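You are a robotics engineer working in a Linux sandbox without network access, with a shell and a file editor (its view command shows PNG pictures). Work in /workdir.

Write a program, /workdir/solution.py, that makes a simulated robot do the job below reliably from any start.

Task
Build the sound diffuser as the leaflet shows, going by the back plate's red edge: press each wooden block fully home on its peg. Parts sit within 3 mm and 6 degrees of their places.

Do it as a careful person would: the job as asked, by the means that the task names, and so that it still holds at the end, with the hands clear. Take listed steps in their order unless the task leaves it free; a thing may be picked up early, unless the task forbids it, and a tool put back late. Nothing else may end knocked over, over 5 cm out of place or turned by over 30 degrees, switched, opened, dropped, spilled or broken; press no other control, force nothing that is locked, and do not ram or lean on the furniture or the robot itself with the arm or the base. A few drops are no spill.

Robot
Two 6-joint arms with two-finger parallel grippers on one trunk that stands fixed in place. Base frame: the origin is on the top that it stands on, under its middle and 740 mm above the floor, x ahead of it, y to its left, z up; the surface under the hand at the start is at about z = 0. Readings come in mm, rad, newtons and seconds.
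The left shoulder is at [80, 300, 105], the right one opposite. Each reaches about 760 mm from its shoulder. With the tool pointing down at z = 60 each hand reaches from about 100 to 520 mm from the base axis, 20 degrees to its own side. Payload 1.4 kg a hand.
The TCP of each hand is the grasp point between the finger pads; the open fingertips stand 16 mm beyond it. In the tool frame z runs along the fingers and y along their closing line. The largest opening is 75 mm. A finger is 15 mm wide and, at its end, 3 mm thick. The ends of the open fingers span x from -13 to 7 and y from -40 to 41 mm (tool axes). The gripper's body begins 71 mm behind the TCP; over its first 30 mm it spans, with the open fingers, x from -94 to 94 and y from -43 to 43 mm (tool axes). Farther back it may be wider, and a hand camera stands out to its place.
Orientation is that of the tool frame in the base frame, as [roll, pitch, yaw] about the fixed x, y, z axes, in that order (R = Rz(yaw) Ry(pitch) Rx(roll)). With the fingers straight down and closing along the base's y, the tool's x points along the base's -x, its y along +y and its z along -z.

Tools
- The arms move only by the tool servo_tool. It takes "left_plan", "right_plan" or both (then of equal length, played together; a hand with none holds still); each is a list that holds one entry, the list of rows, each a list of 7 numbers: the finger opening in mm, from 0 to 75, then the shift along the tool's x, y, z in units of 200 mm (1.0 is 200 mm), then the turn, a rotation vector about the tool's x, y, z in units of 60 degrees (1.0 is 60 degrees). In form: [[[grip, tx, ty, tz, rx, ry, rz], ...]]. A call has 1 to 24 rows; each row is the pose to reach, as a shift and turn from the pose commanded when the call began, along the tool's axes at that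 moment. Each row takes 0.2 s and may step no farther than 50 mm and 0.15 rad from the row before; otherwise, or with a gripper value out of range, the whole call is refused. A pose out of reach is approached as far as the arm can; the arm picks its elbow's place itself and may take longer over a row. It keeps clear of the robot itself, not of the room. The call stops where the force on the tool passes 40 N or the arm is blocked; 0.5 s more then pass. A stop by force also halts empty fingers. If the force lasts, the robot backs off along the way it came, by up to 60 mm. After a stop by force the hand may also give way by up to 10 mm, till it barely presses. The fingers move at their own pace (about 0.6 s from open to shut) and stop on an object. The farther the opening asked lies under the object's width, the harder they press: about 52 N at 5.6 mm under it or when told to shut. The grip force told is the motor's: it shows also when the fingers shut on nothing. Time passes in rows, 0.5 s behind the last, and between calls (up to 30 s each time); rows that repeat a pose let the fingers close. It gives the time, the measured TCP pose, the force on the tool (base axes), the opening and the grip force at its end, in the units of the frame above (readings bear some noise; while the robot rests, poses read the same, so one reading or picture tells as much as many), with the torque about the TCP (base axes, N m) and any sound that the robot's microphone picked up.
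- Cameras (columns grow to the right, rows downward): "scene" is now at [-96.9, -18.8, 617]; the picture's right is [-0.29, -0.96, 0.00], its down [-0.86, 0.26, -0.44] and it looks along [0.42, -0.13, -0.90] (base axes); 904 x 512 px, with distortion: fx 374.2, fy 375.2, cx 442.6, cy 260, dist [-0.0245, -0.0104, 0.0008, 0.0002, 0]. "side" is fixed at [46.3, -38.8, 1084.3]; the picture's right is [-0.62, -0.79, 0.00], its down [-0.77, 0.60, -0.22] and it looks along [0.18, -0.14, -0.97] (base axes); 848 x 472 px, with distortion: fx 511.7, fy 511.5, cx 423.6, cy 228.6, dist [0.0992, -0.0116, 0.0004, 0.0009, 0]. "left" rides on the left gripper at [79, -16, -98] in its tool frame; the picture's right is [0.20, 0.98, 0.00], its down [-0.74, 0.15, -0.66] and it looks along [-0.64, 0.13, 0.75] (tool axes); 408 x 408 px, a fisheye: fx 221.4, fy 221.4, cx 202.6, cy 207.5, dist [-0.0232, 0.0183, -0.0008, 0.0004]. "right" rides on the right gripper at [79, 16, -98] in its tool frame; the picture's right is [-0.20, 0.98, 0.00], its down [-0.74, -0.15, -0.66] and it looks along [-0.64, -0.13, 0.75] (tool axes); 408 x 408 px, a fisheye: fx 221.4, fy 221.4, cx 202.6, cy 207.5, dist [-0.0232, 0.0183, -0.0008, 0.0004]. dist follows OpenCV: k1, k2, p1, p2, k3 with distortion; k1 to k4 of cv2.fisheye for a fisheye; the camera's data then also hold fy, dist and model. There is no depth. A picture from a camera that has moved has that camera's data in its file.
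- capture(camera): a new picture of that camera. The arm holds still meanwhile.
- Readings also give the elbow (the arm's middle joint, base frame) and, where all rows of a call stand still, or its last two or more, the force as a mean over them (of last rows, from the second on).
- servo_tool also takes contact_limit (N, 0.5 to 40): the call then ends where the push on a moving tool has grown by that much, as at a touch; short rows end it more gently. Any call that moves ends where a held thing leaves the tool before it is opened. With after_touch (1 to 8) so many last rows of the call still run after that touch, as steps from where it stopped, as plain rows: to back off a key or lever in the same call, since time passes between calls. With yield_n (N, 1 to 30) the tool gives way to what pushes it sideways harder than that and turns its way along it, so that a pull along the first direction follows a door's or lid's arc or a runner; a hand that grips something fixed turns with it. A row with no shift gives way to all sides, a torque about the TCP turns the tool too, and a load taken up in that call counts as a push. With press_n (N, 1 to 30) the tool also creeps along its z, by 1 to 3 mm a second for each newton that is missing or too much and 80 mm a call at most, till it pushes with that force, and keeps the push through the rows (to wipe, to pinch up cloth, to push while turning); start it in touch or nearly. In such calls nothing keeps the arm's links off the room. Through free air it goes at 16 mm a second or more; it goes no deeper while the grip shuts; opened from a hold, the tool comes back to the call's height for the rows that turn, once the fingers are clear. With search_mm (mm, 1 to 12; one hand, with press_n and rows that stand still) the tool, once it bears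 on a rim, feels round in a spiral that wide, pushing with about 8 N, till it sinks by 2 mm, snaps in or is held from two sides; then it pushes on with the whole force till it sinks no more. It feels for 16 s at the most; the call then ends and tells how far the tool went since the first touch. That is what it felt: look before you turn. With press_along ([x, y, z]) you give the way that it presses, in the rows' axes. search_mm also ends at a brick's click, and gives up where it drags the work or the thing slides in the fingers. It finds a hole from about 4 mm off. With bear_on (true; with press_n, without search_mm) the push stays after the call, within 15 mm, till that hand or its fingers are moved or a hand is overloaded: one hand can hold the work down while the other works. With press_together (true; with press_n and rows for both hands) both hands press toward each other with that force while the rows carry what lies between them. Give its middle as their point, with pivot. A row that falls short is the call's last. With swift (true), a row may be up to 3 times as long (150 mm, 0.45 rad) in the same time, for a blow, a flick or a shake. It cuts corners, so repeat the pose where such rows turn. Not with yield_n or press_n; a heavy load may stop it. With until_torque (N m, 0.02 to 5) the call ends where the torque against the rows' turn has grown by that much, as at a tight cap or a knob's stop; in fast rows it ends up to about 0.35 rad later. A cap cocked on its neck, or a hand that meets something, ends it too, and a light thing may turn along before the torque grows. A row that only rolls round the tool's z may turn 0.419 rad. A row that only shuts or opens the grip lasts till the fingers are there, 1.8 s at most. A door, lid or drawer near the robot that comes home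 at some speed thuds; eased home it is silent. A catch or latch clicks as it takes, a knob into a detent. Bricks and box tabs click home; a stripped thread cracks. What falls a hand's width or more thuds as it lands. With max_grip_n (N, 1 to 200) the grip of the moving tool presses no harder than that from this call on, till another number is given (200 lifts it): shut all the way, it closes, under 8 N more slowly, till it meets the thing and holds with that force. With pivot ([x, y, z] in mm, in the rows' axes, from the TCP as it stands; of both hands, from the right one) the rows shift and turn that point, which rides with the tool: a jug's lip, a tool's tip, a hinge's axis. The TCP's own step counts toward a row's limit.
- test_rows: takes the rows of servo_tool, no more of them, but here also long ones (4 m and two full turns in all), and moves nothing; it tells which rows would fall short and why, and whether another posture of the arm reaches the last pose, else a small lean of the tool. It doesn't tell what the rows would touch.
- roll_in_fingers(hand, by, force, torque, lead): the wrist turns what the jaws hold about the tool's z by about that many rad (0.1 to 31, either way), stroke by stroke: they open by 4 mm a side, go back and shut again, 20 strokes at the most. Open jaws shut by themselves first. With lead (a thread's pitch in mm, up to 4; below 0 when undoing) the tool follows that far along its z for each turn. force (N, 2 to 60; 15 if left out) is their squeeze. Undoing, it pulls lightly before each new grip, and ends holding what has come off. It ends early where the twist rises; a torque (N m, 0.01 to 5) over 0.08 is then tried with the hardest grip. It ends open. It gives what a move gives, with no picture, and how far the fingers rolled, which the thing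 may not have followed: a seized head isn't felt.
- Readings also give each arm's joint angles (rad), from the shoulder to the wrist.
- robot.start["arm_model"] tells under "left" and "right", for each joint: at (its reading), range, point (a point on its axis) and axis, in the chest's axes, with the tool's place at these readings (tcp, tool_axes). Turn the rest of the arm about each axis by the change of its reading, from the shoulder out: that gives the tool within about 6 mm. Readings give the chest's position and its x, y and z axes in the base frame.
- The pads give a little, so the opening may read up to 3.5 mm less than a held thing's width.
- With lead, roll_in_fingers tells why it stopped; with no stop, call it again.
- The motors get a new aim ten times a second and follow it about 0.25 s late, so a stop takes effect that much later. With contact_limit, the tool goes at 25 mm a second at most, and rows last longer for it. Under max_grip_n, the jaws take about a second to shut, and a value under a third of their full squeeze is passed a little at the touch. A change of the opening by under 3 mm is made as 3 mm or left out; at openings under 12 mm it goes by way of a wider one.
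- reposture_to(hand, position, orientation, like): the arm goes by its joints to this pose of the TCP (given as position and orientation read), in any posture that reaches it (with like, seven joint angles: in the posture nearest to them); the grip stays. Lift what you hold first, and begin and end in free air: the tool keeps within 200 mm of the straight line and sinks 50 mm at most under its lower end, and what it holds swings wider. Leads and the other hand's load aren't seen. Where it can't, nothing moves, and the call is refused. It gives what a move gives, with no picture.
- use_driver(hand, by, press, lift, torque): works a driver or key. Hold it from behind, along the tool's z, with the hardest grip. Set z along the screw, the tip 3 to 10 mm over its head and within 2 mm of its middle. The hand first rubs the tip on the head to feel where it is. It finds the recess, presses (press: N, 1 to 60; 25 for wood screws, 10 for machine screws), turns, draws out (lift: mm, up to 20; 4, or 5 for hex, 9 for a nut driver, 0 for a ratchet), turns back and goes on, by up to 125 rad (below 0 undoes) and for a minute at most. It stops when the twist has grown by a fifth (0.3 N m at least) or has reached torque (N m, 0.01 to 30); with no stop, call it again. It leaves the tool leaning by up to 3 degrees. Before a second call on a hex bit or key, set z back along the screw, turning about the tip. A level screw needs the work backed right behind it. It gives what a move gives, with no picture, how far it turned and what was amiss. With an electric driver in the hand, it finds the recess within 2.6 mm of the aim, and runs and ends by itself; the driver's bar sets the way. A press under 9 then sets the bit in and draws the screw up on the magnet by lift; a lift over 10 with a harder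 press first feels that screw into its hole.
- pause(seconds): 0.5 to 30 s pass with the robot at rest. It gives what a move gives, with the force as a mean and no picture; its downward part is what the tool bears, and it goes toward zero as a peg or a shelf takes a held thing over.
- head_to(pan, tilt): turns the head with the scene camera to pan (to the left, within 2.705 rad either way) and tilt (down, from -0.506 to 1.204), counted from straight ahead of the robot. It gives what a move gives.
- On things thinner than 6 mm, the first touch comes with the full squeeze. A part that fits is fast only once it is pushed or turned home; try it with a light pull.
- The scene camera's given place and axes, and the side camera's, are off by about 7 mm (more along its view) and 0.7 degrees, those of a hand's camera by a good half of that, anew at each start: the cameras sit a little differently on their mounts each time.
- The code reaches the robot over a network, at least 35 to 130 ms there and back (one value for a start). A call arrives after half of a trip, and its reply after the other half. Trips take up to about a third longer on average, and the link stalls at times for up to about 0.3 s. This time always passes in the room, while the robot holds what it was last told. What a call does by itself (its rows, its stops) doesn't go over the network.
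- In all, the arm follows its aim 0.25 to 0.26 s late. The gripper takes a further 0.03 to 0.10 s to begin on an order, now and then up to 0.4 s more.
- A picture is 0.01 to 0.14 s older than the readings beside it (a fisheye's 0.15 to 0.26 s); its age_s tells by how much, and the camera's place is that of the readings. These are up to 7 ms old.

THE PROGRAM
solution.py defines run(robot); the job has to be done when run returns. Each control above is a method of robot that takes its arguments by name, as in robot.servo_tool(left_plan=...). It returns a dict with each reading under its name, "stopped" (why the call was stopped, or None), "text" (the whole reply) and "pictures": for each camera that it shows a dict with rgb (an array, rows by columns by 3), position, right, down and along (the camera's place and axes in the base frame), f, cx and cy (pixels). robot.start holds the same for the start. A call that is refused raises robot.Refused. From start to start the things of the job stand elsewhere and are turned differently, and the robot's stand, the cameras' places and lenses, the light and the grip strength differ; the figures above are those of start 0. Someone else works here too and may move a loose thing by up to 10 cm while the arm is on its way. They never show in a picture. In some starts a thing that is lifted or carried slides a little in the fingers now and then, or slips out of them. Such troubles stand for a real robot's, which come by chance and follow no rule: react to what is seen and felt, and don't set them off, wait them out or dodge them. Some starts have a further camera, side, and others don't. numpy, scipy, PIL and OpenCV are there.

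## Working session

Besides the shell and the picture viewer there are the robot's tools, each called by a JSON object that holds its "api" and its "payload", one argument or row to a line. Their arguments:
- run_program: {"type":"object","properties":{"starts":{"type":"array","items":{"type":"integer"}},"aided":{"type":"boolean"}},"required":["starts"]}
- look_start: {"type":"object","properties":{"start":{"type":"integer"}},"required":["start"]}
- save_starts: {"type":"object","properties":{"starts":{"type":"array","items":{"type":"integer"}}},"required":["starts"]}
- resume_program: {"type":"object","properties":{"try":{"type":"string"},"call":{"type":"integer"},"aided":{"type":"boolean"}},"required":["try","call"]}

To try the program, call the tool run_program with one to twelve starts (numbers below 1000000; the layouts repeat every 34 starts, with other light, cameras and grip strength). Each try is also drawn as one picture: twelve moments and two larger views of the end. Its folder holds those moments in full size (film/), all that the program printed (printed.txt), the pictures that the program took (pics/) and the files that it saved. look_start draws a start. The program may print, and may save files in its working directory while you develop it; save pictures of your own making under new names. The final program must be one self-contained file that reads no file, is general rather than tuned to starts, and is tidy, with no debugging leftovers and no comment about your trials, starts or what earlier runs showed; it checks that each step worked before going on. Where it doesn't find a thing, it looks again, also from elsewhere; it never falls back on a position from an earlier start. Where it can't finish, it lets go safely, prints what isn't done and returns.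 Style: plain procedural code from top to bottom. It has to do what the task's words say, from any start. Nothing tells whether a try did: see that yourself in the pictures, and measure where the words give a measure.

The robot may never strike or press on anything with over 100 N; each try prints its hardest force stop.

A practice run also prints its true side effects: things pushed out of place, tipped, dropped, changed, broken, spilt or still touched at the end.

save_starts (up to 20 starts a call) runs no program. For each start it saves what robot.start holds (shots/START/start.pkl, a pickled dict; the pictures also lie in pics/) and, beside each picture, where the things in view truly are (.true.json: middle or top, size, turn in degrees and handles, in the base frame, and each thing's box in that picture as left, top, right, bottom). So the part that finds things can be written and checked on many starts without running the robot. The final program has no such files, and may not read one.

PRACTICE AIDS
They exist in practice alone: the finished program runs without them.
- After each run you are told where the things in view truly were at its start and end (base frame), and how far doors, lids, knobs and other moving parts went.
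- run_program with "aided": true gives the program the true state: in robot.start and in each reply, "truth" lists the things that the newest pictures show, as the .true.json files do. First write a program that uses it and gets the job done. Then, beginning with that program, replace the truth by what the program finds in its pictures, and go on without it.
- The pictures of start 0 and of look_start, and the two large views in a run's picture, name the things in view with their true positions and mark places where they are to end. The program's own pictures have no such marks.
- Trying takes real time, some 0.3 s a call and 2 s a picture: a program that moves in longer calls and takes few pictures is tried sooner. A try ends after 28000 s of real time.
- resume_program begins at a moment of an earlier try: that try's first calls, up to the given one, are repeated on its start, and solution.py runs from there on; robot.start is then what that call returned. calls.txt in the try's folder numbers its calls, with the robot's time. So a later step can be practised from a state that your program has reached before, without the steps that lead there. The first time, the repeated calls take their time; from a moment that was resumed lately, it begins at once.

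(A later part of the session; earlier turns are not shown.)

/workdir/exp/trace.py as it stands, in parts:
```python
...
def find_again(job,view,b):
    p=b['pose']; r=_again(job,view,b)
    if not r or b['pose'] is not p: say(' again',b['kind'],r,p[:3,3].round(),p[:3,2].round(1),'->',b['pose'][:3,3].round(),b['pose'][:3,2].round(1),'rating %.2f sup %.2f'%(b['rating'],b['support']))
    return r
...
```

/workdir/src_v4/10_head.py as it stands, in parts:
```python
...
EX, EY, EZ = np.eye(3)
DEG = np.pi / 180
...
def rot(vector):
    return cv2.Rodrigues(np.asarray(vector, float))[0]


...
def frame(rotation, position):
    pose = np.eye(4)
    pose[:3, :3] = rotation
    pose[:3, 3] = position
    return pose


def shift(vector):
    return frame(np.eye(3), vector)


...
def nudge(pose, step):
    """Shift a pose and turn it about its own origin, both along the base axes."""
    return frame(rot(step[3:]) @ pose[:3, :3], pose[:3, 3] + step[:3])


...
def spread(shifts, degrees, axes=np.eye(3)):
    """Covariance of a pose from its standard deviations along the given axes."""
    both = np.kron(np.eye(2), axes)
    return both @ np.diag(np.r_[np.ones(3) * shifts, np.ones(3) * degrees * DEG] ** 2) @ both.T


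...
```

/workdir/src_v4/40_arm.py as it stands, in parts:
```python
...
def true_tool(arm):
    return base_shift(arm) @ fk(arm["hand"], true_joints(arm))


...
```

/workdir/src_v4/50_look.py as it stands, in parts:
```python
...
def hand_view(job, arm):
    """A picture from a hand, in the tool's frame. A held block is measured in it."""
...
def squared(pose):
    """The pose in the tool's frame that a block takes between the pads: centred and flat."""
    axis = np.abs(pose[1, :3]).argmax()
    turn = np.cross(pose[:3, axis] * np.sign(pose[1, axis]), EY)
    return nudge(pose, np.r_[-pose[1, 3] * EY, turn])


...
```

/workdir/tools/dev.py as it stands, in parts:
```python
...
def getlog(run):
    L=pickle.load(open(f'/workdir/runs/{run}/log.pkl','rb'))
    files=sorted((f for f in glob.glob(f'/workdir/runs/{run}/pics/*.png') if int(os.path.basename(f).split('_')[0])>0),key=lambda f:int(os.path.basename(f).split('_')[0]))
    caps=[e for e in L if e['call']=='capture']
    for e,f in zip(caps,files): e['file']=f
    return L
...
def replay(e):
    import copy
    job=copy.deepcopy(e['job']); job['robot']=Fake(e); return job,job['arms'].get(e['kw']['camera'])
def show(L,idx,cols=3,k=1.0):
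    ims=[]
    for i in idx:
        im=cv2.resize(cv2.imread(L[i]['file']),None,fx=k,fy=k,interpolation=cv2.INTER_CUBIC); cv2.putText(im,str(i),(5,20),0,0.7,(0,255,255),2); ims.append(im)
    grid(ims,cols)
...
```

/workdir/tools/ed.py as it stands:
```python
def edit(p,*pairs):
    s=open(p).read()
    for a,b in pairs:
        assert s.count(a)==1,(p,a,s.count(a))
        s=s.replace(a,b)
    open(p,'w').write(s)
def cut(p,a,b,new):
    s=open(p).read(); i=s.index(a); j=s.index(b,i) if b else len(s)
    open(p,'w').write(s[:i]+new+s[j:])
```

```bash
cd /workdir && cat src/50_look.py; cat > /tmp/b.py <<'E'
exec(open('/workdir/tools/dev.py').read())
np.set_printoptions(precision=1)
L=getlog('020_start43'); h='left'
for i in range(364,396):
    e=L[i]
    if e['call']=='capture':
        job=L[i+1]['job']; arm=job['arms'][h]; T=true_tool(arm)
        ts=[t for t in e['truth'] if t['name'].startswith('teal')]
        t=min(ts,key=lambda t:np.linalg.norm(np.array(t['centre'])-T[:3,3]))
        if arm['held'] is not None:
            W=T@arm['held']['pose']; print(i,'est',W[:3,3],W[:3,2],'sup',arm['held'].get('support'),'true',t['centre'],t['yaw'],t['tilt'],'w',arm['width'])
        else: print(i,'true',t['centre'],t['yaw'],t['tilt'],'tcp',T[:3,3])
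ims=[]
for i in (364,368,374,376,385,393):
    ims.append(i)
show(L,ims,3,1.2)
E
OMP_NUM_THREADS=1 python3 /tmp/b.py
```

```text
# ---------------------------------------------------------------- looking

FINGER_HULL = np.array([(6, 0, 16), (-8, 0, 16), (6, 3, 16), (6, 24, -58), (6, 24, -75), (6, 0, -75),
                        (-56, 0, -70), (-56, 24, -70)], float)
BODY_HULL = corners(span_box("robot", np.eye(4), (-60, -60, -150), (8, 60, -66)))
FLIP = frame(rot(np.pi * EX), (0, 0, 0))


def mean_support(boxes):
    return sum(b["support"] * b["shown"] for b in boxes) / (sum(b["shown"] for b in boxes) + 10)


def board_face(plate):
    """The board's grey face as a landmark; the plate has a little play on it."""
    return make_box("board", plate @ shift(0.9 * BOARD_TOP * EZ), np.r_[np.array(BOARD_HALF) - 2.2, 0.1 * BOARD_TOP],
                    spread((2, 2, 1), (0.25, 0.25, 0.4)))


def blot_fingers(view, width):
    for side in (1, -1):
        blot(view, (FINGER_HULL + (0, width / 2, 0)) * (1, side, 1), 5)


def scene_view(job):
    """A picture from the head, placed by the back plate; None if that isn't in it."""
    view = make_view(job["robot"].capture(camera="scene")["pictures"]["scene"])
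    for arm in job["arms"].values():
        for box in arm_boxes(arm, true_joints(arm)):
            blot(view, corners(box), 2)
    if job["plate"] is None:
        job["plate"] = find_plate(view)
    if job["plate"] is None:
        return None
    built = built_boxes(job)
    white = board_colour(view, job["plate"], built)
    if white is None:
        return None
    read_colours(view, white)
    view["cov"] = spread(9, 0.9)
    aim_view(view, built, [], 5, 500)
    view["cov"] = fit([view], built, [], (4, 2.5, 1.5))[0]
    return view


def hand_view(job, arm):
    """A picture from a hand, in the tool's frame. A held block is measured in it."""
    view = make_view(job["robot"].capture(camera=arm["hand"])["pictures"][arm["hand"]])
    arm["read"] = view["pose"] @ inv(arm["mount"])
    view["pose"] = true_mount(arm)
    blot(view, BODY_HULL, 5)
    if arm["white"] is not None:
        read_colours(view, arm["white"])
    if arm["held"] is not None:
        to_tool = inv(true_tool(arm))
        near = [dict(box, pose=to_tool @ box["pose"], half=box["half"] + 4 * EZ) for box in built_boxes(job)
                if box["half"][2] > 10 and distance(box["pose"], true_tool(arm)) < 170]
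        measure_held(arm, view, near)
        blot(view, corners(arm["held"]), 3)
    blot_fingers(view, arm["width"])
    return view


def squared(pose):
    """The pose in the tool's frame that a block takes between the pads: centred and flat."""
    axis = np.abs(pose[1, :3]).argmax()
    turn = np.cross(pose[:3, axis] * np.sign(pose[1, axis]), EY)
    return nudge(pose, np.r_[-pose[1, 3] * EY, turn])


def refit_held(arm, view, others, pose, cov, reaches):
    block = dict(arm["held"], pose=pose, cov=cov)
    block["cov"] = fit([view], [block], others, reaches)[0] + spread(0.05, 0.03)
    return block


def measure_held(arm, view, others):
    """Fit the held block to a picture from its hand: close to its last fit, unless it has clearly slid or turned."""
    start, tries = squared(arm["held"]["pose"]), []
    for x, z, turn in [(0, 0, 0)] + [(x, z, t) for t in (0, 12, -12) for x, z in ((0, 7), (7, 0), (-7, 0), (0, -7))]:
        pose = nudge(start, np.array([x, 0, z, 0, turn * DEG, 0]))
        tries.append(refit_held(arm, view, others, pose, spread((4, 2.5, 4), (0.5, 5, 0.5)), (6, 4, 2.5, 1.5)))
        if tries[0]["support"] > 0.65:
            break
    best = max(tries, key=lambda b: b["support"] * b["shown"] ** 0.5 * (1.1 if b is tries[0] else 1))
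    if arm["held"]["cov"] is not None:
        steady = refit_held(arm, view, others, arm["held"]["pose"], arm["held"]["cov"], (2.5, 1.5))
        best = steady if steady["support"] > best["support"] - 0.1 else best
    if best["support"] > 0.4:
        arm["held"] = best
        note_socket(view, best, others)
    else:
        arm["held"]["support"] = best["support"]


def look(job, arm, loose=True):
    """Correct the arm's errors, and the places of the loose blocks, by a picture from its hand.

    Returns the view, or None if the picture doesn't match what should be there.
    """
    view = hand_view(job, arm)
    guess, slopes = camera_guess(arm)
    prior = slopes @ arm["cov"] @ slopes.T + spread(0.3, 0.08)
    view["pose"], idle = guess, other_arm(job, arm)
    for box in arm_boxes(idle, true_joints(idle)):
        blot(view, corners(box), 2)
    own = arm_boxes(arm, true_joints(arm))
    others = own[:1] + own[4:7] + ([] if loose else job["blocks"])
    if arm["white"] is None:
        white = board_colour(view, job["plate"], built_boxes(job) + job["blocks"])
        read_colours(view, view["rgb"].mean((0, 1)) if white is None else white)
    for doubt, reach, count in ((1, 4, 150), (2, 7, 1200), (8, 7, 1200))[arm["white"] is None:]:
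        built, blocks = built_boxes(job), [dict(b) for b in job["blocks"] if loose]
        marks = built + blocks + [board_face(job["plate"])] * loose
        view.update(pose=guess, cov=doubt * prior + spread(1, 0.2))
        aim_view(view, marks, others, reach, count)
        view.update(guess=guess, cov=doubt * prior)
        posterior, *block_covs = fit([view], marks, others, (5, 3, 2, 1.5))
        if mean_support(marks) > 0.45:
            break
    else:
        return None
    arm["cov"] *= doubt
    learn_errors(arm, slopes, offset(view["pose"], guess), doubt * prior, posterior)
    view["cov"] = posterior
    if arm["white"] is None:
        arm["white"] = board_colour(view, job["plate"], built + blocks)
    for box in own[:1] + own[4:7]:
        blot(view, corners(box), 2)
    for block, seen, cov in zip(job["blocks"], blocks, block_covs):
        block["shown"], block["support"] = seen["shown"], seen["support"]
        if seen["support"] > 0.4:
            block["pose"], block["cov"] = seen["pose"], cov + spread((1, 1, 0.2), (0.2, 0.2, 1))
            note_socket(view, block, built + [b for b in job["blocks"] if b is not block])
    return view


def end_faces(block):
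    """Middles and normals of a block's socket end and top."""
    normals = np.array([-1, 1])[:, None] * block["pose"][:3, 2]
    return block["pose"][:3, 3] + normals * block["half"][2], normals


def note_socket(view, block, others):
    """Add what a picture tells about which end has the dark socket; the block's z is turned to suit.

    An end is cut into three by three patches, so that a shadow across it cancels out.
    """
    x, y = np.meshgrid(*[(-14, -13, -12, -4, 0, 4, 12, 13, 14)] * 2)
    square = np.c_[x.ravel(), y.ravel(), 0 * x.ravel()] @ block["pose"][:3, :3].T
    for sign, middle, normal in zip((1, -1), *end_faces(block)):
        way = view["pose"][:3, 3] - middle
        size = (way @ normal) / (way @ way) * view["focal"][0] * SIDE
        if size < 7:
            continue
        light = np.log(interpolate(view["rgb"], project(view, middle + square)).mean(1) + 4)
        light = np.where(in_sight(view, middle + square, others), light, np.nan).reshape(3, 3, 3, 3).mean((1, 3))
        darker = light[::2, 1:2] + light[1:2, ::2] - light[::2, ::2] - light[1, 1]
        if np.isfinite(darker).any():
            block["socket"] += sign * np.clip((np.nanmedian(darker) - 0.17) / 0.12, -0.8, 1.5) * min((size - 5) / 12, 1.5)
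    if block["socket"] < 0:
        block["pose"], block["socket"] = block["pose"] @ FLIP, -block["socket"]


def blocks_in_place(job, view, tool, wanted=None):
    """Tells whether a view shows the wanted block and those near a pose, if need be in new places."""
    doubtful = [b for b in job["blocks"]
                if b is wanted or (distance(b["pose"], tool) < 170 and b["shown"] > 10 and b["support"] < 0.35)]
    return all([find_again(job, view, block) for block in doubtful])


def sight_quality(view, points, normals):
    way = view["pose"][:3, 3] - points
    far = np.linalg.norm(way, axis=-1)
    return np.clip((way * normals).sum(-1) / far - 0.15, 0, 0.6) * np.minimum(view["focal"][0] / far, 1.2) ** 2


def find_lookout(job, arm, points, normals, weights):
    """A free tool pose from which the hand's camera sees the points well, and its worth."""
    joints = job["random"].uniform((-1.8, -1.1, 0.7, -0.3, -1.1, -1.9), (1.8, 1.2, 2.7, 1.4, 1.1, 1.9), (20000, 6))
    tools = fk(arm["hand"], joints)
    able = (np.abs(tools[:, 2, 3] - 160) < 90) & (tools[:, 2, 2] < -0.4) & (reach_room(arm, joints) > 0.12)
    able &= (np.abs(tools[:, 0, 3] - 270) < 230) & (np.abs(tools[:, 1, 3] - job["plate"][1, 3]) < 450)
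    joints, tools = joints[able], base_shift(arm) @ tools[able]
    idle = other_arm(job, arm)
    room = arm_room(arm, joints, arm["grip"], obstacles(job) + arm_boxes(idle, idle["parked"]))
    free = (room > (45 if arm["white"] is None else 30)) & (own_room(arm, joints, arm["grip"]) > 20)
    joints, tools = joints[free], tools[free]
    lens = dict(make_view(job["robot"].start["pictures"][arm["hand"]]), pose=true_mount(arm))
    blot(lens, BODY_HULL, 15)
    blot_fingers(lens, arm["grip"])
    lens["usable"] = cv2.erode(lens["usable"], np.ones((25, 25)))
    known = built_boxes(job) + job["blocks"]
    marks = np.array([box["pose"][:3, 3] + box["half"][2] * EZ for box in known])
    local = (np.vstack([points, marks]) - tools[:, None, :3, 3]) @ tools[:, :3, :3]
    framed = nearest(lens["usable"], project(lens, local))
    worth = np.array([weights * sight_quality(dict(lens, pose=tool @ lens["pose"]), points, normals) for tool in tools])
    worth = worth * framed[:, :len(points)] * np.minimum(framed[:, len(points):].sum(1, keepdims=True) / 8, 1) ** 2
    best = (0, None)
    for i in np.argsort(-worth.sum(1))[:40]:
        own = arm_boxes(arm, joints[i])
        clear = ray_entry((tools[i] @ lens["pose"])[:3, 3], points + 2 * normals, known + own[:1] + own[4:7]).min(1) > 1
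        best = max(best, (worth[i] @ clear, tools[i]), key=lambda pair: pair[0])
    return best


def search_points(job):
    """Places where a loose block may be, weighted by how likely that is."""
    x, y = np.meshgrid(np.arange(-225, 200, 35.0), np.arange(-385, 460, 35.0))
    on_board = (np.abs(x) < 180) & (np.abs(y) < 360) & (np.abs(y) > 120)
    return apply(job["plate"], np.c_[x.ravel(), y.ravel(), np.full(x.size, 35)]), np.where(on_board, 1, 0.2).ravel()


def next_lookout(job, arm, views):
    """Look from a hand at what the views so far have shown least. Returns the views with the new one."""
    points, weights = search_points(job)
    normals = np.tile(EZ, (len(points), 1))
    seen = sum(sight_quality(v, points, normals) * in_sight(v, points, built_boxes(job) + job["blocks"]) for v in views)
    tool = find_lookout(job, arm, points, normals, weights / (0.15 + seen) ** 2)[1]
    view = look(job, arm) if tool is not None and park(job, other_arm(job, arm)) and travel(job, arm, tool) else None
    return views + [view] if view else views
364 true [150.0, 21.0, 31.0] 180.0 98 tcp [137.4  40.3  56.3]
368 est [159.   23.2  76.3] [-0.3  0.9 -0.4] sup 0.4803499762298609 true [158.0, 30.0, 50.0] -101.0 69 w 41.5
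370 est [160.7  31.1 105.1] [-0.2  0.8 -0.6] sup 0.4693436087532004 true [157.0, 37.0, 85.0] -100.0 68 w 41.2
374 est [266.6 121.2  73.7] [-0.5 -0.8 -0.3] sup 0.5878413850335016 true [257.0, 123.0, 57.0] 60.0 29 w 41.2
376 est [271.7 120.6  68.9] [-0.5 -0.9  0. ] sup 0.5795182657332237 true [262.0, 122.0, 55.0] 62.0 19 w 41.2
381 est [258.  102.3 133.9] [-0.4 -0.8  0.4] sup 0.5000263791005237 true [255.0, 119.0, 131.0] 62.0 38 w 41.5
385 est [256.1 118.8  69.4] [0.8 0.5 0.4] sup 0.5979271731202496 true [248.0, 124.0, 72.0] -151.0 62 w 41.5
387 est [255.1 119.6 111.9] [0.8 0.4 0.5] sup 0.9308273915005597 true [247.0, 126.0, 112.0] -150.0 62 w 41.5
393 est [309.7 159.7  93.4] [-0.  0.  1.] sup 0.9126042714601281 true [303.0, 166.0, 94.0] 90.0 1 w 41.5
395 est [307.5 167.4  56.6] [-0. -0.  1.] sup 0.872103440278224 true [301.0, 173.0, 57.0] 90.0 1 w 41.5
```

View /workdir/v/a.png

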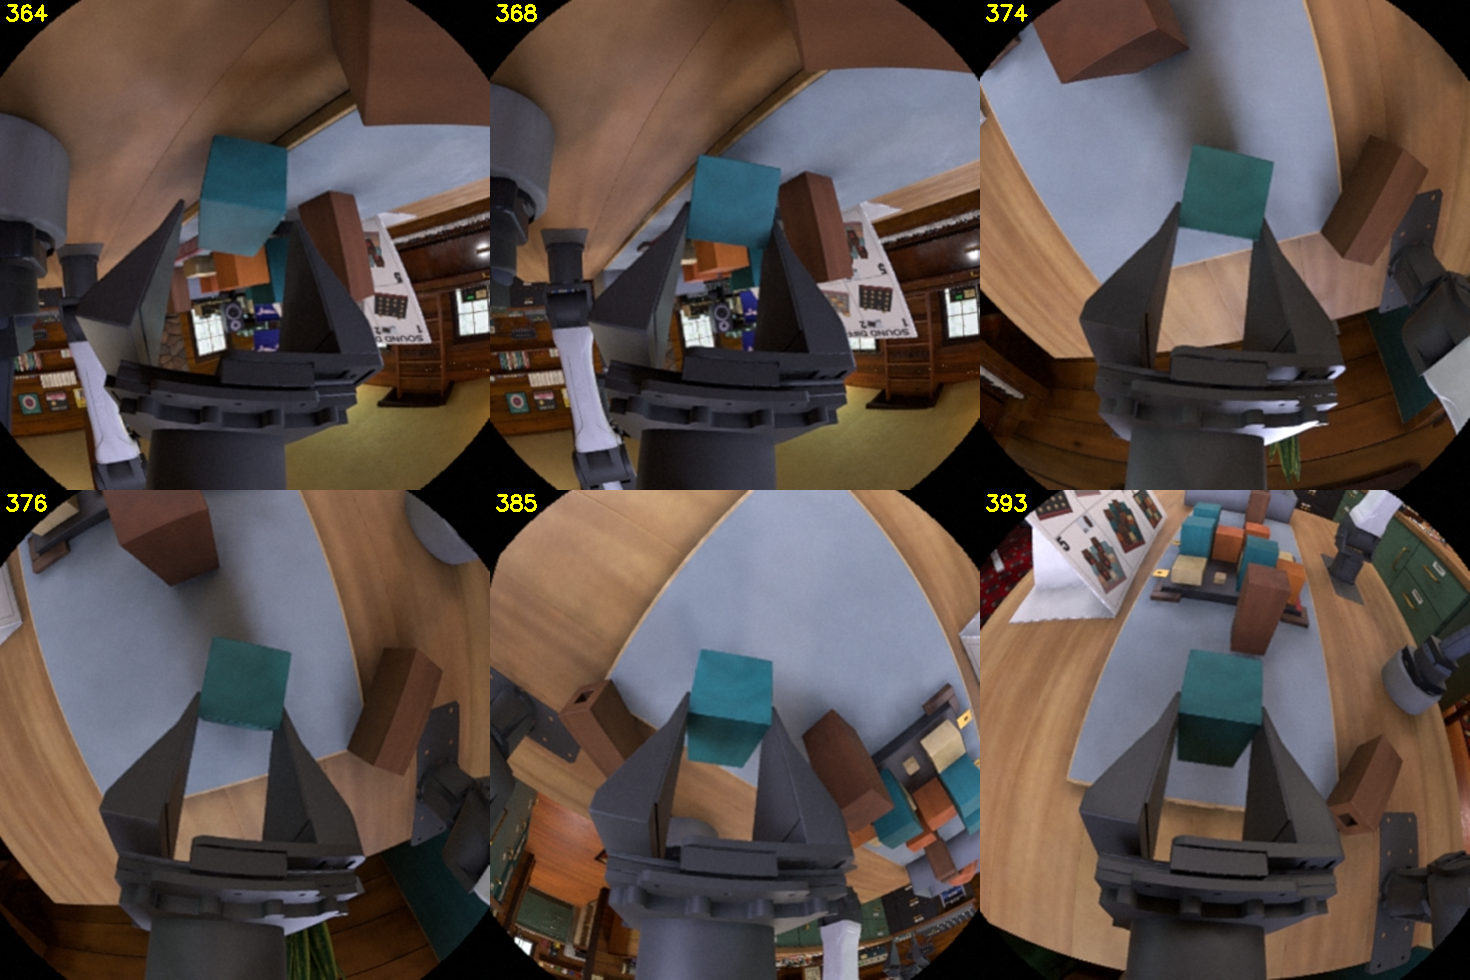

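```bash
cd /workdir && python3 - <<'E'
import sys; sys.path.insert(0,'tools')
from ed import *
edit('src/50_look.py',
('''    start, tries = squared(arm["held"]["pose"]), []
    for x, z, turn in [(0, 0, 0)] + [(x, z, t) for t in (0, 12, -12) for x, z in ((0, 7), (7, 0), (-7, 0), (0, -7))]:
        pose = nudge(start, np.array([x, 0, z, 0, turn * DEG, 0]))
        tries.append(refit_held(arm, view, others, pose, spread((4, 2.5, 4), (0.5, 5, 0.5)), (6, 4, 2.5, 1.5)))
''','''    start, tries = shift(-8 * EZ) @ squared(arm["held"]["pose"]), []
    for x, z, turn in SLIPS:
        pose = frame(rot(turn * DEG * EY), (x, 0, z + 8)) @ start
        tries.append(refit_held(arm, view, others, pose, spread((4, 2.5, 4), (0.5, 5, 0.5)), (6, 4, 2.5, 1.5)))
'''),
('''FLIP = frame(rot(np.pi * EX), (0, 0, 0))
''','''FLIP = frame(rot(np.pi * EX), (0, 0, 0))
# Ways in which a held block may have slid along the tool's x and z and turned between the pads.
SLIPS = ([(x, z, turn) for turn in (0, 12, -12) for x, z in ((0, 0), (0, 7), (7, 0), (-7, 0), (0, -7))]
         + [(0, z, turn) for turn in (24, -24, 36, -36, 48, -48) for z in (0, 7)])
'''))
E
cat > /tmp/b.py <<'E'
exec(open('/workdir/tools/dev.py').read())
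np.set_printoptions(precision=1)
L=getlog('020_start43'); h='left'
_r=refit_held
def refit_held(*a):
    b=_r(*a); ALL.append(b); return b
for i in (368,370,374,385):
    e=L[i]; job,arm=replay(e); ALL=[]
    if i==374: arm['held']=keep
    t0=time.time(); hand_view(job,arm); T=true_tool(arm)
    ts=[t for t in e['truth'] if t['name'].startswith('teal')]
    t=min(ts,key=lambda t:np.linalg.norm(np.array(t['centre'])-T[:3,3]))
    W=T@arm['held']['pose']; print(i,'est',W[:3,3],np.degrees(np.arccos(W[2,2])).round(),'sup %.2f'%arm['held'].get('support'),'true',t['centre'],t['yaw'],t['tilt'],'%.1fs'%(time.time()-t0))
    if i==368: keep=arm['held']
    print('   ',' '.join('%d/%.2f/%d'%(np.degrees(np.arccos((T@b['pose'])[2,2])),b['support'],b['shown']) for b in ALL))
E
OMP_NUM_THREADS=1 python3 /tmp/b.py
```

```text
368 est [165.3  22.2  56.8] 51.0 sup 0.48 true [158.0, 30.0, 50.0] -101.0 69 0.2s
    94/0.43/52 100/0.37/58 100/0.41/59 95/0.38/51 94/0.36/51 81/0.41/32 83/0.37/38 81/0.37/38 81/0.41/32 88/0.40/39 112/0.36/66 108/0.35/64 105/0.40/64 108/0.37/61 108/0.35/62 70/0.38/32 69/0.49/32 119/0.41/69 122/0.32/70 62/0.40/39 61/0.41/39 129/0.36/60 128/0.31/71 51/0.48/53 53/0.47/51 139/0.33/51 147/0.27/45
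370 est [167.1  28.9  90.2] 75.0 sup 0.77 true [157.0, 37.0, 85.0] -100.0 68 0.2s
    113/0.39/69 109/0.42/68 104/0.37/67 107/0.42/66 108/0.33/67 96/0.42/59 99/0.38/63 97/0.41/61 95/0.40/57 96/0.43/59 127/0.39/68 127/0.34/68 126/0.45/68 118/0.32/70 119/0.28/71 88/0.37/54 84/0.44/51 141/0.36/62 136/0.35/64 68/0.47/32 74/0.77/38 148/0.44/48 146/0.44/52 64/0.36/32 63/0.56/32 150/0.44/40 149/0.43/48 110/0.12/68
374 est [263.3 120.1  51.9] 5.0 sup 0.46 true [257.0, 123.0, 57.0] 60.0 29 0.2s
    7/0.30/53 7/0.45/52 9/0.45/51 9/0.30/53 4/0.28/58 4/0.46/55 2/0.33/57 5/0.28/62 4/0.41/65 0/0.36/61 22/0.31/38 22/0.33/38 23/0.45/32 23/0.29/38 25/0.27/38 16/0.29/68 13/0.30/67 33/0.35/32 30/0.34/32 26/0.31/72 25/0.32/72 43/0.30/38 43/0.34/38 43/0.28/64 39/0.39/67 54/0.17/52 56/0.22/55 9/0.12/53
385 est [258.4 116.9  83. ] 128.0 sup 0.57 true [248.0, 124.0, 72.0] -151.0 62 0.2s
    90/0.42/66 91/0.43/65 89/0.41/67 78/0.47/70 88/0.40/67 81/0.34/70 75/0.27/71 77/0.16/71 75/0.41/70 75/0.39/70 108/0.46/48 106/0.44/52 105/0.44/52 98/0.32/63 110/0.49/52 70/0.18/70 68/0.21/69 115/0.52/48 114/0.53/48 52/0.19/62 57/0.25/66 128/0.57/48 127/0.57/48 46/0.21/57 39/0.07/53 131/0.35/48 139/0.53/51 90/0.44/66
```

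```bash
cd /workdir && cat src/30_see.py
```

```text
# ---------------------------------------------------------------- pictures

def make_view(picture):
    u, _, v = np.linalg.svd(np.array([picture["right"], picture["down"], picture["along"]], float).T)
    rgb = np.asarray(picture["rgb"]).astype(np.float32)
    view = {"pose": frame(u @ v, picture["position"]), "cov": None,
            "rgb": cv2.GaussianBlur(rgb, (0, 0), 0.6),
            "focal": np.array([picture["f"], picture.get("fy", picture["f"])]),
            "centre": np.array([picture["cx"], picture["cy"]]),
            "dist": np.r_[picture.get("dist", []), np.zeros(5)],
            "fisheye": picture.get("model") == "fisheye"}
    usable = np.zeros(rgb.shape[:2], np.uint8)
    usable[4:-4, 4:-4] = 1
    if view["fisheye"]:
        rows, columns = np.indices(usable.shape)
        usable[np.hypot(columns - picture["cx"], rows - picture["cy"]) > 1.07 * picture["f"]] = 0
    view["usable"] = usable
    return view


def project(view, points):
    local = (points - view["pose"][:3, 3]) @ view["pose"][:3, :3]
    x, y, z, k = local[..., 0], local[..., 1], local[..., 2], view["dist"]
    if view["fisheye"]:
        radius = np.hypot(x, y) + 1e-9
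        angle = np.arctan2(radius, z)
        s = np.minimum(angle * angle, 2.0)
        gain = angle * (1 + s * (k[0] + s * (k[1] + s * (k[2] + s * k[3])))) / radius
        u, v = gain * x, gain * y
    else:
        x, y = x / np.maximum(z, 1.0), y / np.maximum(z, 1.0)
        s = np.minimum(x * x + y * y, 2.5)
        gain = 1 + s * (k[0] + s * (k[1] + s * k[4]))
        u = x * gain + 2 * k[2] * x * y + k[3] * (s + 2 * x * x)
        v = y * gain + k[2] * (s + 2 * y * y) + 2 * k[3] * x * y
    return np.stack([u, v], -1) * view["focal"] + view["centre"]


def interpolate(image, pixels):
    flat = pixels.reshape(-1, 2).astype(np.float32)
    grid = np.concatenate([flat, np.zeros((1024 - len(flat) % 1024, 2), np.float32)]).reshape(-1, 1024, 2)
    values = cv2.remap(image, grid, None, cv2.INTER_LINEAR, borderMode=cv2.BORDER_REPLICATE)
    return values.reshape((-1,) + image.shape[2:])[:len(flat)].reshape(pixels.shape[:-1] + image.shape[2:])


def nearest(image, pixels, *channel):
    columns = np.clip(pixels[..., 0] + 0.5, 0, image.shape[1] - 1).astype(int)
    rows = np.clip(pixels[..., 1] + 0.5, 0, image.shape[0] - 1).astype(int)
    return image[(rows, columns) + channel]


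def paint(image, view, points, value, margin):
    """Fill the part of a picture that the hull of some points covers."""
    pairs = np.array(np.triu_indices(len(points), 1))
    parts = np.linspace(0, 1, 5)[:, None, None]
    points = (points[pairs[0]] * parts + points[pairs[1]] * (1 - parts)).reshape(-1, 3)
    points = points[(points - view["pose"][:3, 3]) @ view["pose"][:3, 2] > 15]
    if len(points):
        hull = cv2.convexHull(np.clip(project(view, points), -3000, 3000).round().astype(np.int32))
        cv2.fillConvexPoly(image, hull, value)
        if margin:
            cv2.polylines(image, [hull], True, value, 2 * margin)
    return image


def blot(view, points, margin):
    paint(view["usable"], view, points, 0, margin)


def in_sight(view, points, boxes):
    """Which points lie in the usable picture with no box before them."""
    seen = nearest(view["usable"], project(view, points)) > 0
    if boxes:
        eye = view["pose"][:3, 3]
        seen &= ray_entry(eye, points, boxes).min(1) > 1 - 1.5 / np.linalg.norm(points - eye, axis=1)
    return seen


def board_colour(view, plate, boxes):
    """Colour of the grey board in a picture, or None if too little of it shows."""
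    x, y = np.meshgrid(np.arange(-120, 121, 12.0), np.r_[-355:-120:12.0, 125:356:12.0])
    points = apply(plate, np.c_[x.ravel(), y.ravel(), np.full(x.size, BOARD_TOP + 1)])
    colours = np.log(nearest(view["rgb"], project(view, points[in_sight(view, points, boxes)])) + 4)
    colours = colours[np.ptp(colours, axis=1) < 0.35]
    if len(colours) < 60:
        return None
    light = colours.mean(1, keepdims=True)
    return np.exp(np.median(colours - light, 0) + np.median(light))


def read_colours(view, white):
    """Give each pixel its probability of showing each material. A channel at its limit may be brighter."""
    rgb = cv2.GaussianBlur(view["rgb"], (0, 0), 0.6) + 4
    red, green, blue = np.log(rgb / white.astype(np.float32)).transpose(2, 0, 1)
    grain, full = (1.2 / rgb[..., 1]) ** 2, np.clip((rgb - 244) / 10, 0, 1).transpose(2, 0, 1)
    odds = []
    for means, sigmas in MATERIALS.values():
        g = green + full[1] * np.maximum(blue + means[1] - 0.12 * green - green, 0)
        r = red + full[0] * np.maximum(g + means[0] + 0.35 * (g - blue) - red, 0)
        light = (r + g + blue) / 3
        features = (r - g - 0.35 * (g - blue), g - blue + 0.12 * light, light)
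        variances = [grain + s * s for s in sigmas]
        misfit = sum((f - m) ** 2 / v for f, m, v in zip(features, means, variances))
        odds.append((1 + misfit / 6) ** -4.5 / np.sqrt(variances[0] * variances[1] * variances[2]))
    odds = np.stack(odds, -1)
    view["material"] = odds / (odds.sum(-1, keepdims=True) + 0.15)
    view["white"] = white


# ---------------------------------------------------------------- fitting boxes to pictures

EDGE_SAMPLES = 8
ALONG_EDGE = np.exp(-0.5 * (np.subtract.outer(np.arange(EDGE_SAMPLES), np.arange(EDGE_SAMPLES)) / 1.5) ** 2)


@functools.lru_cache(maxsize=None)
def edge_model(half):
    """Pieces of a box's edges: sample points, normals of the two faces, direction."""
    points, normals, directions = [], [], []
    for a in range(3):
        b, c, axes = (a + 1) % 3, (a + 2) % 3, np.eye(3)
        pieces = int(np.ceil(half[a] / 26))
        steps = np.linspace(-1, 1, pieces * EDGE_SAMPLES) * (half[a] - min(2.5, 0.3 * half[a]))
        for first in (axes[b], -axes[b]):
            for second in (axes[c], -axes[c]):
                for row in steps.reshape(pieces, EDGE_SAMPLES):
                    points.append(row[:, None] * axes[a] + half[b] * first + half[c] * second)
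                    normals.append((first, second))
                    directions.append(axes[a])
    return np.array(points), np.array(normals), np.array(directions)


def visible_edges(view, boxes, others):
    """The edges of the boxes as a view should show them; the other boxes only hide things."""
    eye, parts = view["pose"][:3, 3], []
    for i, box in enumerate(boxes):
        points, normals, directions = edge_model(tuple(box["half"]))
        axes = box["pose"][:3, :3]
        to_eye = (eye - box["pose"][:3, 3]) @ axes - points[:, EDGE_SAMPLES // 2]
        facing = np.einsum("sjk,sk->sj", normals, to_eye) / np.linalg.norm(to_eye, axis=1)[:, None]
        outline = facing.min(1) < 0
        keep = (facing.max(1) > 0) & (outline | ((facing.min(1) > 0.15) & (box["half"][0] > 10)))
        if box["kind"] not in LENGTH:
            keep &= normals[:, :, 2].max(1) > 0
            outline = keep
        parts.append((np.full(keep.sum(), i), apply(box["pose"], points[keep]), directions[keep] @ axes.T,
                      normals[keep].sum(1) @ axes.T, outline[keep]))
    owner, points, direction, outward, outline = (np.concatenate(p) for p in zip(*parts))
    pixels = project(view, points)
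    seen = nearest(view["usable"], pixels) > 0
    shown = seen.sum(1) > 1
    owner, points, direction, outward, outline, pixels, seen = (
        a[shown] for a in (owner, points, direction, outward, outline, pixels, seen))
    along = project(view, points + 0.5 * direction[:, None]) - pixels
    normal = along[..., ::-1] * (1, -1) / (np.linalg.norm(along, axis=-1, keepdims=True) + 1e-9)
    side = ((project(view, points + 0.5 * outward[:, None]) - pixels) * normal).sum(-1, keepdims=True)
    kinds = np.array([MATERIAL_INDEX.get(b["kind"], -1) for b in boxes + others])
    outline = np.repeat(outline[:, None], EDGE_SAMPLES, 1)
    for grow in (0.8, -0.8):
        probes = (points + grow * outward[:, None]).reshape(-1, 3)
        entry = ray_entry(eye, probes, boxes + others)
        entry[np.arange(len(probes)), np.repeat(owner, EDGE_SAMPLES)] = np.inf
        first = entry.min(1).reshape(seen.shape)
        seen = seen & (first > 1 - 2.5 / np.linalg.norm(points - eye, axis=-1))
        if grow > 0:
            behind = kinds[entry.argmin(1)].reshape(seen.shape)
            outline = outline & ~(np.isfinite(first) & (behind == kinds[owner][:, None]))
    spacing = np.linalg.norm(pixels[:, -1] - pixels[:, 0], axis=-1) / (EDGE_SAMPLES - 1)
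    return {"owner": owner, "points": points, "pixels": pixels, "normal": normal * np.where(side < 0, -1, 1),
            "outline": outline, "seen": seen, "material": kinds[owner],
            "share": seen * np.minimum(spacing / 4, 1)[:, None]}


def find_edges(view, edges, reach):
    """How many pixels off each expected edge the real one lies, and how well it shows."""
    steps = np.arange(-reach - 2.5, reach + 2.6, 0.5)
    normal = edges["normal"][:, :, None]
    pixels = edges["pixels"][:, :, None] + normal * steps[:, None]
    blend = ALONG_EDGE * edges["seen"][:, None, :]
    blend = blend / (blend.sum(-1, keepdims=True) + 1e-6)
    sideways = normal[..., ::-1] * (0.8, -0.8)
    colours = (interpolate(view["rgb"], pixels + sideways) + interpolate(view["rgb"], pixels - sideways)) / 2
    colours = (blend @ colours.reshape(len(blend), EDGE_SAMPLES, 3 * len(steps))).reshape(colours.shape)
    slope = np.linalg.norm(colours[:, :, 2:] - colours[:, :, :-2], axis=-1)
    before, here, after = slope[..., 2:-4], slope[..., 3:-3], slope[..., 4:-2]
    contrast = here / (colours[:, :, 4:-4].mean(-1) + 0.3 * view["white"].mean())
    own = blend @ nearest(view["material"], pixels, edges["material"][:, None, None])
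    inner, outer = own[..., :-8], own[..., 8:]
    likely = (0.08 + inner) * np.where(edges["outline"][..., None], 1.15 - outer, 0.3 + 0.7 * outer)
    score = np.sqrt(contrast) * likely * np.exp(-0.5 * (steps[4:-4] / reach) ** 2) * (here >= before) * (here >= after)
    best = score.argmax(-1)[..., None]
    before, here, after, contrast, likely, score = (
        np.take_along_axis(a, best, -1)[..., 0] for a in (before, here, after, contrast, likely, score))
    fraction = np.clip(0.5 * (before - after) / np.minimum(before - 2 * here + after, -1e-9), -0.5, 0.5)
    quality = np.clip((contrast - 0.025) / 0.1, 0, 1) * np.minimum(0.15 + 1.7 * likely, 1) * (score > 0)
    return steps[4:-4][best[..., 0]] + 0.5 * fraction, quality * edges["seen"]


def fit(views, boxes, others, reaches):
    """Move those views and boxes that have a covariance till the boxes' edges match the pictures.

    Each box gets "shown", how much of its edges is in view, and "support", the part that was found.
    Returns the new covariances of what was moved, views first.
    """
    movers = [m for m in views + boxes if m["cov"] is not None]
    column = {id(m): 6 * i for i, m in enumerate(movers)}
    guesses = [m.pop("guess", m["pose"]) for m in movers]
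    prior = np.zeros((6 * len(movers), 6 * len(movers)))
    for i, mover in enumerate(movers):
        prior[6 * i:6 * i + 6, 6 * i:6 * i + 6] = np.linalg.inv(mover["cov"])
    for reach in reaches:
        parts = []
        for view in views:
            edges = visible_edges(view, boxes, others)
            gap, quality = find_edges(view, edges, reach)
            seen = edges["seen"]
            points, normal = edges["points"][seen], edges["normal"][seen]
            owner = edges["owner"][np.nonzero(seen)[0]]
            pull = ((project(view, points + 0.1 * np.eye(3)[:, None]) - edges["pixels"][seen]) * normal).sum(-1).T / 0.1
            slopes = np.zeros((len(points), len(prior)))
            for mover, rows, sign in [(view, owner >= 0, -1)] + [(b, owner == i, 1) for i, b in enumerate(boxes)]:
                if id(mover) in column and rows.any():
                    lever = np.cross(points[rows] - mover["pose"][:3, 3], pull[rows])
                    slopes[rows, column[id(mover)]:column[id(mover)] + 6] = sign * np.hstack([pull[rows], lever])
            parts.append((slopes, gap[seen], quality[seen], edges["share"][seen], owner))
        slopes, gap, quality, share, owner = (np.concatenate(p) for p in zip(*parts))
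        drift = np.concatenate([offset(g, m["pose"]) for g, m in zip(guesses, movers)] + [[]])
        step, scale = np.zeros(len(prior)), max(0.45, reach / 4)
        for width in (3 * scale, 1.5 * scale, scale, scale):
            weight = quality * share / (1 + ((gap - slopes @ step) / width) ** 2) ** 2 / scale ** 2
            information = slopes.T @ (slopes * weight[:, None]) + prior
            step = np.linalg.solve(information, slopes.T @ (weight * gap) + prior @ drift)
        for i, mover in enumerate(movers):
            mover["pose"] = nudge(mover["pose"], step[6 * i:6 * i + 6])
    found = np.minimum(2 * quality, 1) * np.exp(-0.5 * ((gap - slopes @ step) / 0.7) ** 2)
    for i, box in enumerate(boxes):
        box["shown"] = share[owner == i].sum()
        box["support"] = (share * found)[owner == i].sum() / (box["shown"] + 1e-6)
    covariance = np.linalg.inv(information)
    return [covariance[6 * i:6 * i + 6, 6 * i:6 * i + 6] for i in range(len(movers))]


def aim_view(view, boxes, others, reach, count=250):
    """Turn a view coarsely, so that the boxes' outlines enclose their colours."""
    edges = visible_edges(view, boxes, others)
    use = edges["seen"] & edges["outline"]
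    if use.sum() < 20:
        return
    pick = np.linspace(0, use.sum() - 1, min(use.sum(), 350)).astype(int)
    points, normal, share = (edges[k][use][pick] for k in ("points", "normal", "share"))
    material = edges["material"][np.nonzero(use)[0]][pick]
    values, vectors = np.linalg.eigh(view["cov"])
    origin, random = view["pose"], np.random.default_rng(0)
    best = np.zeros(6)
    for width, band in ((1.0, reach), (0.45, 0.6 * reach), (0.2, 2.5), (0.1, 2.0)):
        tries = best + np.vstack([np.zeros(6), width * random.standard_normal((count, 6))])
        steps = (tries * np.sqrt(values)) @ vectors.T
        turns = Rotation.from_rotvec(steps[:, 3:]).as_matrix()
        pixels = project(view, (points - origin[:3, 3] - steps[:, None, :3]) @ turns + origin[:3, 3])
        inner = nearest(view["material"], pixels - band * normal, material)
        outer = nearest(view["material"], pixels + band * normal, material)
        best = tries[((inner * (1.2 - outer)) @ share / share.sum() - 0.004 * (tries ** 2).sum(1)).argmax()]
    view["pose"] = nudge(origin, vectors @ (best * np.sqrt(values)))


def plate_boxes(plate, cells):
    """The back plate, its red edge and the pegs in the given cells."""
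    edge = STRIP - PLATE_HALF
    boxes = [span_box("plate", plate, (edge, -PLATE_HALF, BOARD_TOP), (PLATE_HALF, PLATE_HALF, PLATE_TOP)),
             span_box("red", plate, (-PLATE_HALF, -PLATE_HALF, BOARD_TOP), (edge, PLATE_HALF, PLATE_TOP))]
    for cell in cells:
        peg = plate @ shift(np.r_[PEG_XY[cell], PLATE_TOP + PEG_HEIGHT / 2])
        boxes.append(make_box("beige", peg, (PEG_HALF, PEG_HALF, PEG_HEIGHT / 2)))
    return boxes


def find_plate(view):
    """Rough pose of the back plate, by its pegs and its red edge; None if it isn't in the picture."""
    xs, ys = np.arange(-50, 750, 2.0), np.arange(-800, 800, 2.0)
    x, y = np.meshgrid(xs, ys, indexing="ij")
    pixels = project(view, np.stack([x, y, np.full_like(x, PLATE_TOP + PEG_HEIGHT / 2)], -1))
    above = np.log(interpolate(view["rgb"], pixels) + 8)
    light = cv2.GaussianBlur(above[..., :2].mean(-1), (0, 0), 1.2)
    ring = cv2.circle(np.zeros((23, 23), np.uint8), (11, 11), 10, 1, 1)
    pegs = cv2.GaussianBlur(np.clip(light - cv2.dilate(light, ring), 0, 0.6) * nearest(view["usable"], pixels), (0, 0), 1)
    red = cv2.GaussianBlur(np.clip(above[..., 0] - above[..., 1] - 0.6, 0, 0.5), (0, 0), 1.5)
    marks = ((pegs, np.array(list(PEG_XY.values()))), (red, np.array([(-100, y) for y in (-75, -25, 25, 75)])))
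    best, plate, rim = 3.0, None, 70
    for heading in np.arange(0, 360, 3) * DEG:
        axes = rot(heading * EZ)
        score = sum(image[rim + i:i - rim, rim + j:j - rim]
                    for image, points in marks for i, j in np.round(points @ axes[:2, :2].T / 2).astype(int))
        if score.max() > best:
            i, j = np.unravel_index(score.argmax(), score.shape)
            best, plate = score.max(), frame(axes, (xs[i + rim], ys[j + rim], 0))
    return plate


def find_leaflet(view, plate):
    """The leaflet, whose white rim stands out from the table behind the board."""
    half, heights = LEAFLET_SIZE[0] / 2, np.arange(10, 150, 12.0)
    rim = np.array([(0, y, 0) for y in np.linspace(10 - half, half - 10, 30)] + [(0, y, z) for y in (-half, half) for z in heights])
    inward = np.where(rim[:, 2:] > 0, -np.sign(rim[:, 1:2]) * EY, EZ) @ rot(LEAFLET_LEAN * EY).T
    rim = rim @ rot(LEAFLET_LEAN * EY).T
    x, y = (a.ravel() for a in np.meshgrid(np.arange(130, 280, 3.0), np.arange(-200, 200, 5.0)))
    feet = apply(plate, np.c_[x, y, 0 * x])
    white = cv2.GaussianBlur(view["material"][..., MATERIAL_INDEX["board"]], (0, 0), 1)
    best = (-np.inf,)
    for yaw in np.arctan2(plate[1, 0], plate[0, 0]) + np.arange(-12, 13, 2) * DEG:
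        inner, outer = (project(view, feet[:, None] + (rim + step * inward) @ rot(yaw * EZ).T) for step in (6, -6))
        score = ((nearest(white, inner) - nearest(white, outer)) * nearest(view["usable"], outer)).mean(1)
        best = max(best, (score.max(), *feet[score.argmax(), :2], yaw))
    return leaflet_box(*best[1:])
```

```bash
cd /workdir && cat src/45_find.py
```

```text
# ---------------------------------------------------------------- finding loose blocks

FLOOR_ORIGIN, FLOOR_STEP, FLOOR_SHAPE = np.array([-100.0, -800.0]), 4.0, (200, 340)


def lattice(count):
    """Points on the surface of a cube."""
    steps = np.linspace(-1, 1, count)
    points = np.array([(x, y, z) for x in steps for y in steps for z in steps])
    return points[np.abs(points).max(1) == 1]


def floor_heights(boxes):
    """A map of how high things stand."""
    places = FLOOR_ORIGIN + FLOOR_STEP * np.indices(FLOOR_SHAPE).reshape(2, -1).T
    heights = np.zeros(len(places))
    for box in boxes:
        near = np.abs(places - box["pose"][:2, 3]).max(1) < np.linalg.norm(box["half"])
        entry = ray_entry(box["pose"][:3, 3] * (1, 1, 0) + 1e5 * EZ, np.c_[places[near], np.zeros(near.sum())], [box])
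        heights[near] = np.maximum(heights[near], 1e5 * (1 - entry[:, 0]) - 0.2)
    return heights.reshape(FLOOR_SHAPE)


def set_down(kind, places, turns, floor):
    """Middles of blocks that are lowered onto the floor at the places, turned as given."""
    half = np.array([SIDE, SIDE, LENGTH[kind]]) / 2
    points = (lattice(4) * half) @ turns.transpose(0, 2, 1)
    below = nearest(floor, ((places[:, None] + 0.85 * points[..., :2] - FLOOR_ORIGIN) / FLOOR_STEP)[..., ::-1])
    return np.c_[places, (below - points[..., 2]).max(1)]


def block_colours(job, view):
    """The blocks' colours in a view, less the wide patches of them that bright light makes of the table."""
    colours = view["material"][..., :len(STEPS)].copy()
    table = paint(np.ones_like(view["usable"]), view, corners(board_box(job["plate"])), 0, 0).astype(np.float32)
    size = (int(view["focal"][0] * 50 / view["pose"][2, 3]),) * 2
    around = cv2.blur(colours * table[..., None], size) / (cv2.blur(table, size)[..., None] + 0.05)
    colours[..., 0] *= 1 - table * np.clip(2 * cv2.blur(around[..., 0], size) - 0.5, 0, 0.8)
    return colours


def colour_gains(view, boxes):
    """For each pixel and kind, how far it speaks for a block that isn't among the boxes."""
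    covered = np.zeros((len(STEPS),) + view["usable"].shape, np.uint8)
    for box in boxes:
        if box["kind"] in STEPS:
            paint(covered[STEPS.index(box["kind"])], view, corners(box), 1, 1)
    colours, taken = view["colours"], covered.any(0)[..., None]
    fresh = colours * (1 - covered.transpose(1, 2, 0)) * np.where(taken, 0.5, 1)
    gains = 1.3 * fresh - 0.3 * fresh.sum(-1, keepdims=True) - (1 - colours.sum(-1, keepdims=True)) * ~taken
    return (gains * view["usable"][..., None]).astype(np.float32)


def colour_scores(views, kind, middles, turns, inset, floor):
    """How well blocks of a kind would fit the colours, less a little for standing high."""
    half = np.array([SIDE, SIDE, LENGTH[kind]]) / 2
    points = middles[:, None] + (lattice(3) * (half - inset)) @ turns.transpose(0, 2, 1)
    score = sum(nearest(v["gains"], project(v, points), STEPS.index(kind)).mean(1) for v in views)
    flat = half[np.abs(turns[:, 2]).argmax(1)] + nearest(floor, ((middles[:, :2] - FLOOR_ORIGIN) / FLOOR_STEP)[..., ::-1])
    return score - 0.02 * np.clip(middles[:, 2] - flat, -3, 40)


def rough_poses(job, views, kind, floor, count):
    """The poses, all different, in which a block of a kind fits the colours best."""
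    x, y = np.meshgrid(np.arange(-270, 260, 6.0), np.arange(-400, 520, 6.0))
    places = apply(job["plate"], np.c_[x.ravel(), y.ravel(), 0 * x.ravel()])[:, :2]
    ground = nearest(floor, ((places - FLOOR_ORIGIN) / FLOOR_STEP)[..., ::-1])
    middles, turns = [], []
    for height, tip, yaws in ((LENGTH[kind] / 2, 0, range(0, 90, 15)), (SIDE / 2, 90, range(0, 180, 15))):
        points = np.c_[places, ground + height][:, None] + 10 * lattice(2)
        hint = sum(nearest(v["gains"], project(v, points), STEPS.index(kind)).mean(1) for v in views)
        likely = places[[i for i in np.argsort(-hint)[:250] if hint[i] > 0.25]]
        for yaw in yaws:
            turns.append(np.tile(rot(yaw * DEG * EZ) @ rot(tip * DEG * EY), (len(likely), 1, 1)))
            middles.append(set_down(kind, likely, turns[-1], floor))
    middles, turns, poses = np.concatenate(middles), np.concatenate(turns), []
    scores = colour_scores(views, kind, middles, turns, 4, floor)
    while len(poses) < count and len(scores) and scores.max() > 0.15:
        middle, turn = middles[scores.argmax()], turns[scores.argmax()]
        scores[(np.linalg.norm(middles - middle, axis=1) < 20) & (np.abs(turns[:, :, 2] @ turn[:, 2]) > 0.75)] = 0
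        for reach in (4.0, 2.5, 1.5):
            steps = np.vstack([np.zeros(5), reach * job["random"].standard_normal((120, 5))])
            steps[60:, 2:4] = 0
            tries = Rotation.from_rotvec(steps[:, 2:] * (3, 3, 2) * DEG).as_matrix() @ turn
            spots = set_down(kind, middle[:2] + steps[:, :2], tries, floor)
            best = colour_scores(views, kind, spots, tries, 2, floor).argmax()
            middle, turn = spots[best], tries[best]
        poses.append(frame(turn, middle))
    return poses


def level_block(block, floor):
    """Set a block that lies nearly flat on the floor quite flat, and sure to stay so."""
    axes, middle = block["pose"][:3, :3], block["pose"][:3, 3]
    axis = np.abs(axes[2]).argmax()
    lean = np.cross(axes[:, axis] * np.sign(axes[2, axis]), EZ)
    level = rot(lean) @ axes
    rest = set_down(block["kind"], middle[None, :2], level[None], floor)[0]
    under = nearest(floor, ((middle[:2] - FLOOR_ORIGIN) / FLOOR_STEP)[::-1])
    if np.linalg.norm(lean) < 0.09 and abs(rest[2] - middle[2]) < 4 and rest[2] - under < block["half"][axis] + 1:
        block["pose"], block["cov"] = frame(level, rest), spread((3, 3, 0.5), (0.5, 0.5, 4))


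def rate_block(views, block, known, floor):
    """Fit a block to the views, and rate it by the colour that it explains and the edges that are found."""
    for reaches in ((4, 2.5), (2, 1.5)):
        block["cov"] = spread((3, 3, 2), (4, 4, 4))
        level_block(block, floor)
        fit(views, [block], known, reaches)
    area = 0
    for view in views:
        inside = paint(np.zeros_like(view["usable"]), view, corners(block), 1, 0) > 0
        scale = np.linalg.norm(block["pose"][:3, 3] - view["pose"][:3, 3]) / view["focal"][0]
        area += view["gains"][inside, STEPS.index(block["kind"])].sum() * scale ** 2
    overlap = -min(box_distance(apply(block["pose"], lattice(5) * block["half"]), box).min() for box in known)
    return area / (SIDE * (SIDE + 0.6 * LENGTH[block["kind"]])) * block["support"] * (overlap < 7)


def search_views(job, views):
    """Copies of the views that are fixed in place and ready for seeking blocks."""
    views = [dict(view, cov=None, usable=view["usable"].copy(), colours=block_colours(job, view)) for view in views]
    for view in views:
        blot(view, corners(dict(job["leaflet"], half=job["leaflet"]["half"] * (0.01, 1, 0.6))), 0)
    return views


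def rated_blocks(job, views, kind, known, floor, guesses):
    """Rated blocks of a kind beside the known boxes: first in the guessed poses, then as the colours suggest."""
    for view in views:
        view["gains"] = colour_gains(view, known)
    blocks = [make_block(kind, pose) for pose in guesses + rough_poses(job, views, kind, floor, 5)]
    for block in blocks:
        block.update(rating=rate_block(views, block, known, floor), socket=0, inspected=0)
    return blocks


def find_blocks(job, views):
    """The loose blocks that the views show."""
    views, known = search_views(job, views), built_boxes(job) + fittings(job["plate"])
    floor = floor_heights(known + [board_box(job["plate"])])
    missing = [DESIGN[r][c] for r, c in CELLS if (r, c) not in job["done"]]
    blocks = []
    for least in (0.6, 0.15):
        for kind in ("teal", "orange", "brown", "beige"):
            while kind in missing:
                tries = [b for b in rated_blocks(job, views, kind, known + blocks, floor, []) if b["rating"] > least]
                if not tries:
                    break
                blocks.append(max(tries, key=lambda b: b["rating"]))
                missing.remove(kind)
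                floor = np.maximum(floor, floor_heights(blocks[-1:]))
    return blocks


def find_again(job, view, block):
    """Seek a block afresh in a close view, and move it where it fits clearly better. Tells whether it is seen."""
    known = built_boxes(job) + fittings(job["plate"]) + [b for b in job["blocks"] if b is not block]
    floor = floor_heights(known + [board_box(job["plate"])])
    old, *tries = rated_blocks(job, search_views(job, [view]), block["kind"], known, floor, [block["pose"]])
    if old["support"] > block["support"] + 0.15:
        block.update(pose=old["pose"], support=old["support"])
    in_place = block["support"] > 0.5 or block["shown"] < 6
    best = max([old] + [b for b in tries if distance(b["pose"], block["pose"]) < (25 if in_place else 160)],
               key=lambda b: b["rating"])
    alike = distance(best["pose"], block["pose"]) < 3 and abs(best["pose"][:3, 2] @ block["pose"][:3, 2]) > 0.99
    if not alike and best["rating"] > max(0.4, 1.15 * old["rating"] * in_place):
        block.update(best)
        note_socket(view, block, known)
        return True
    return in_place
```

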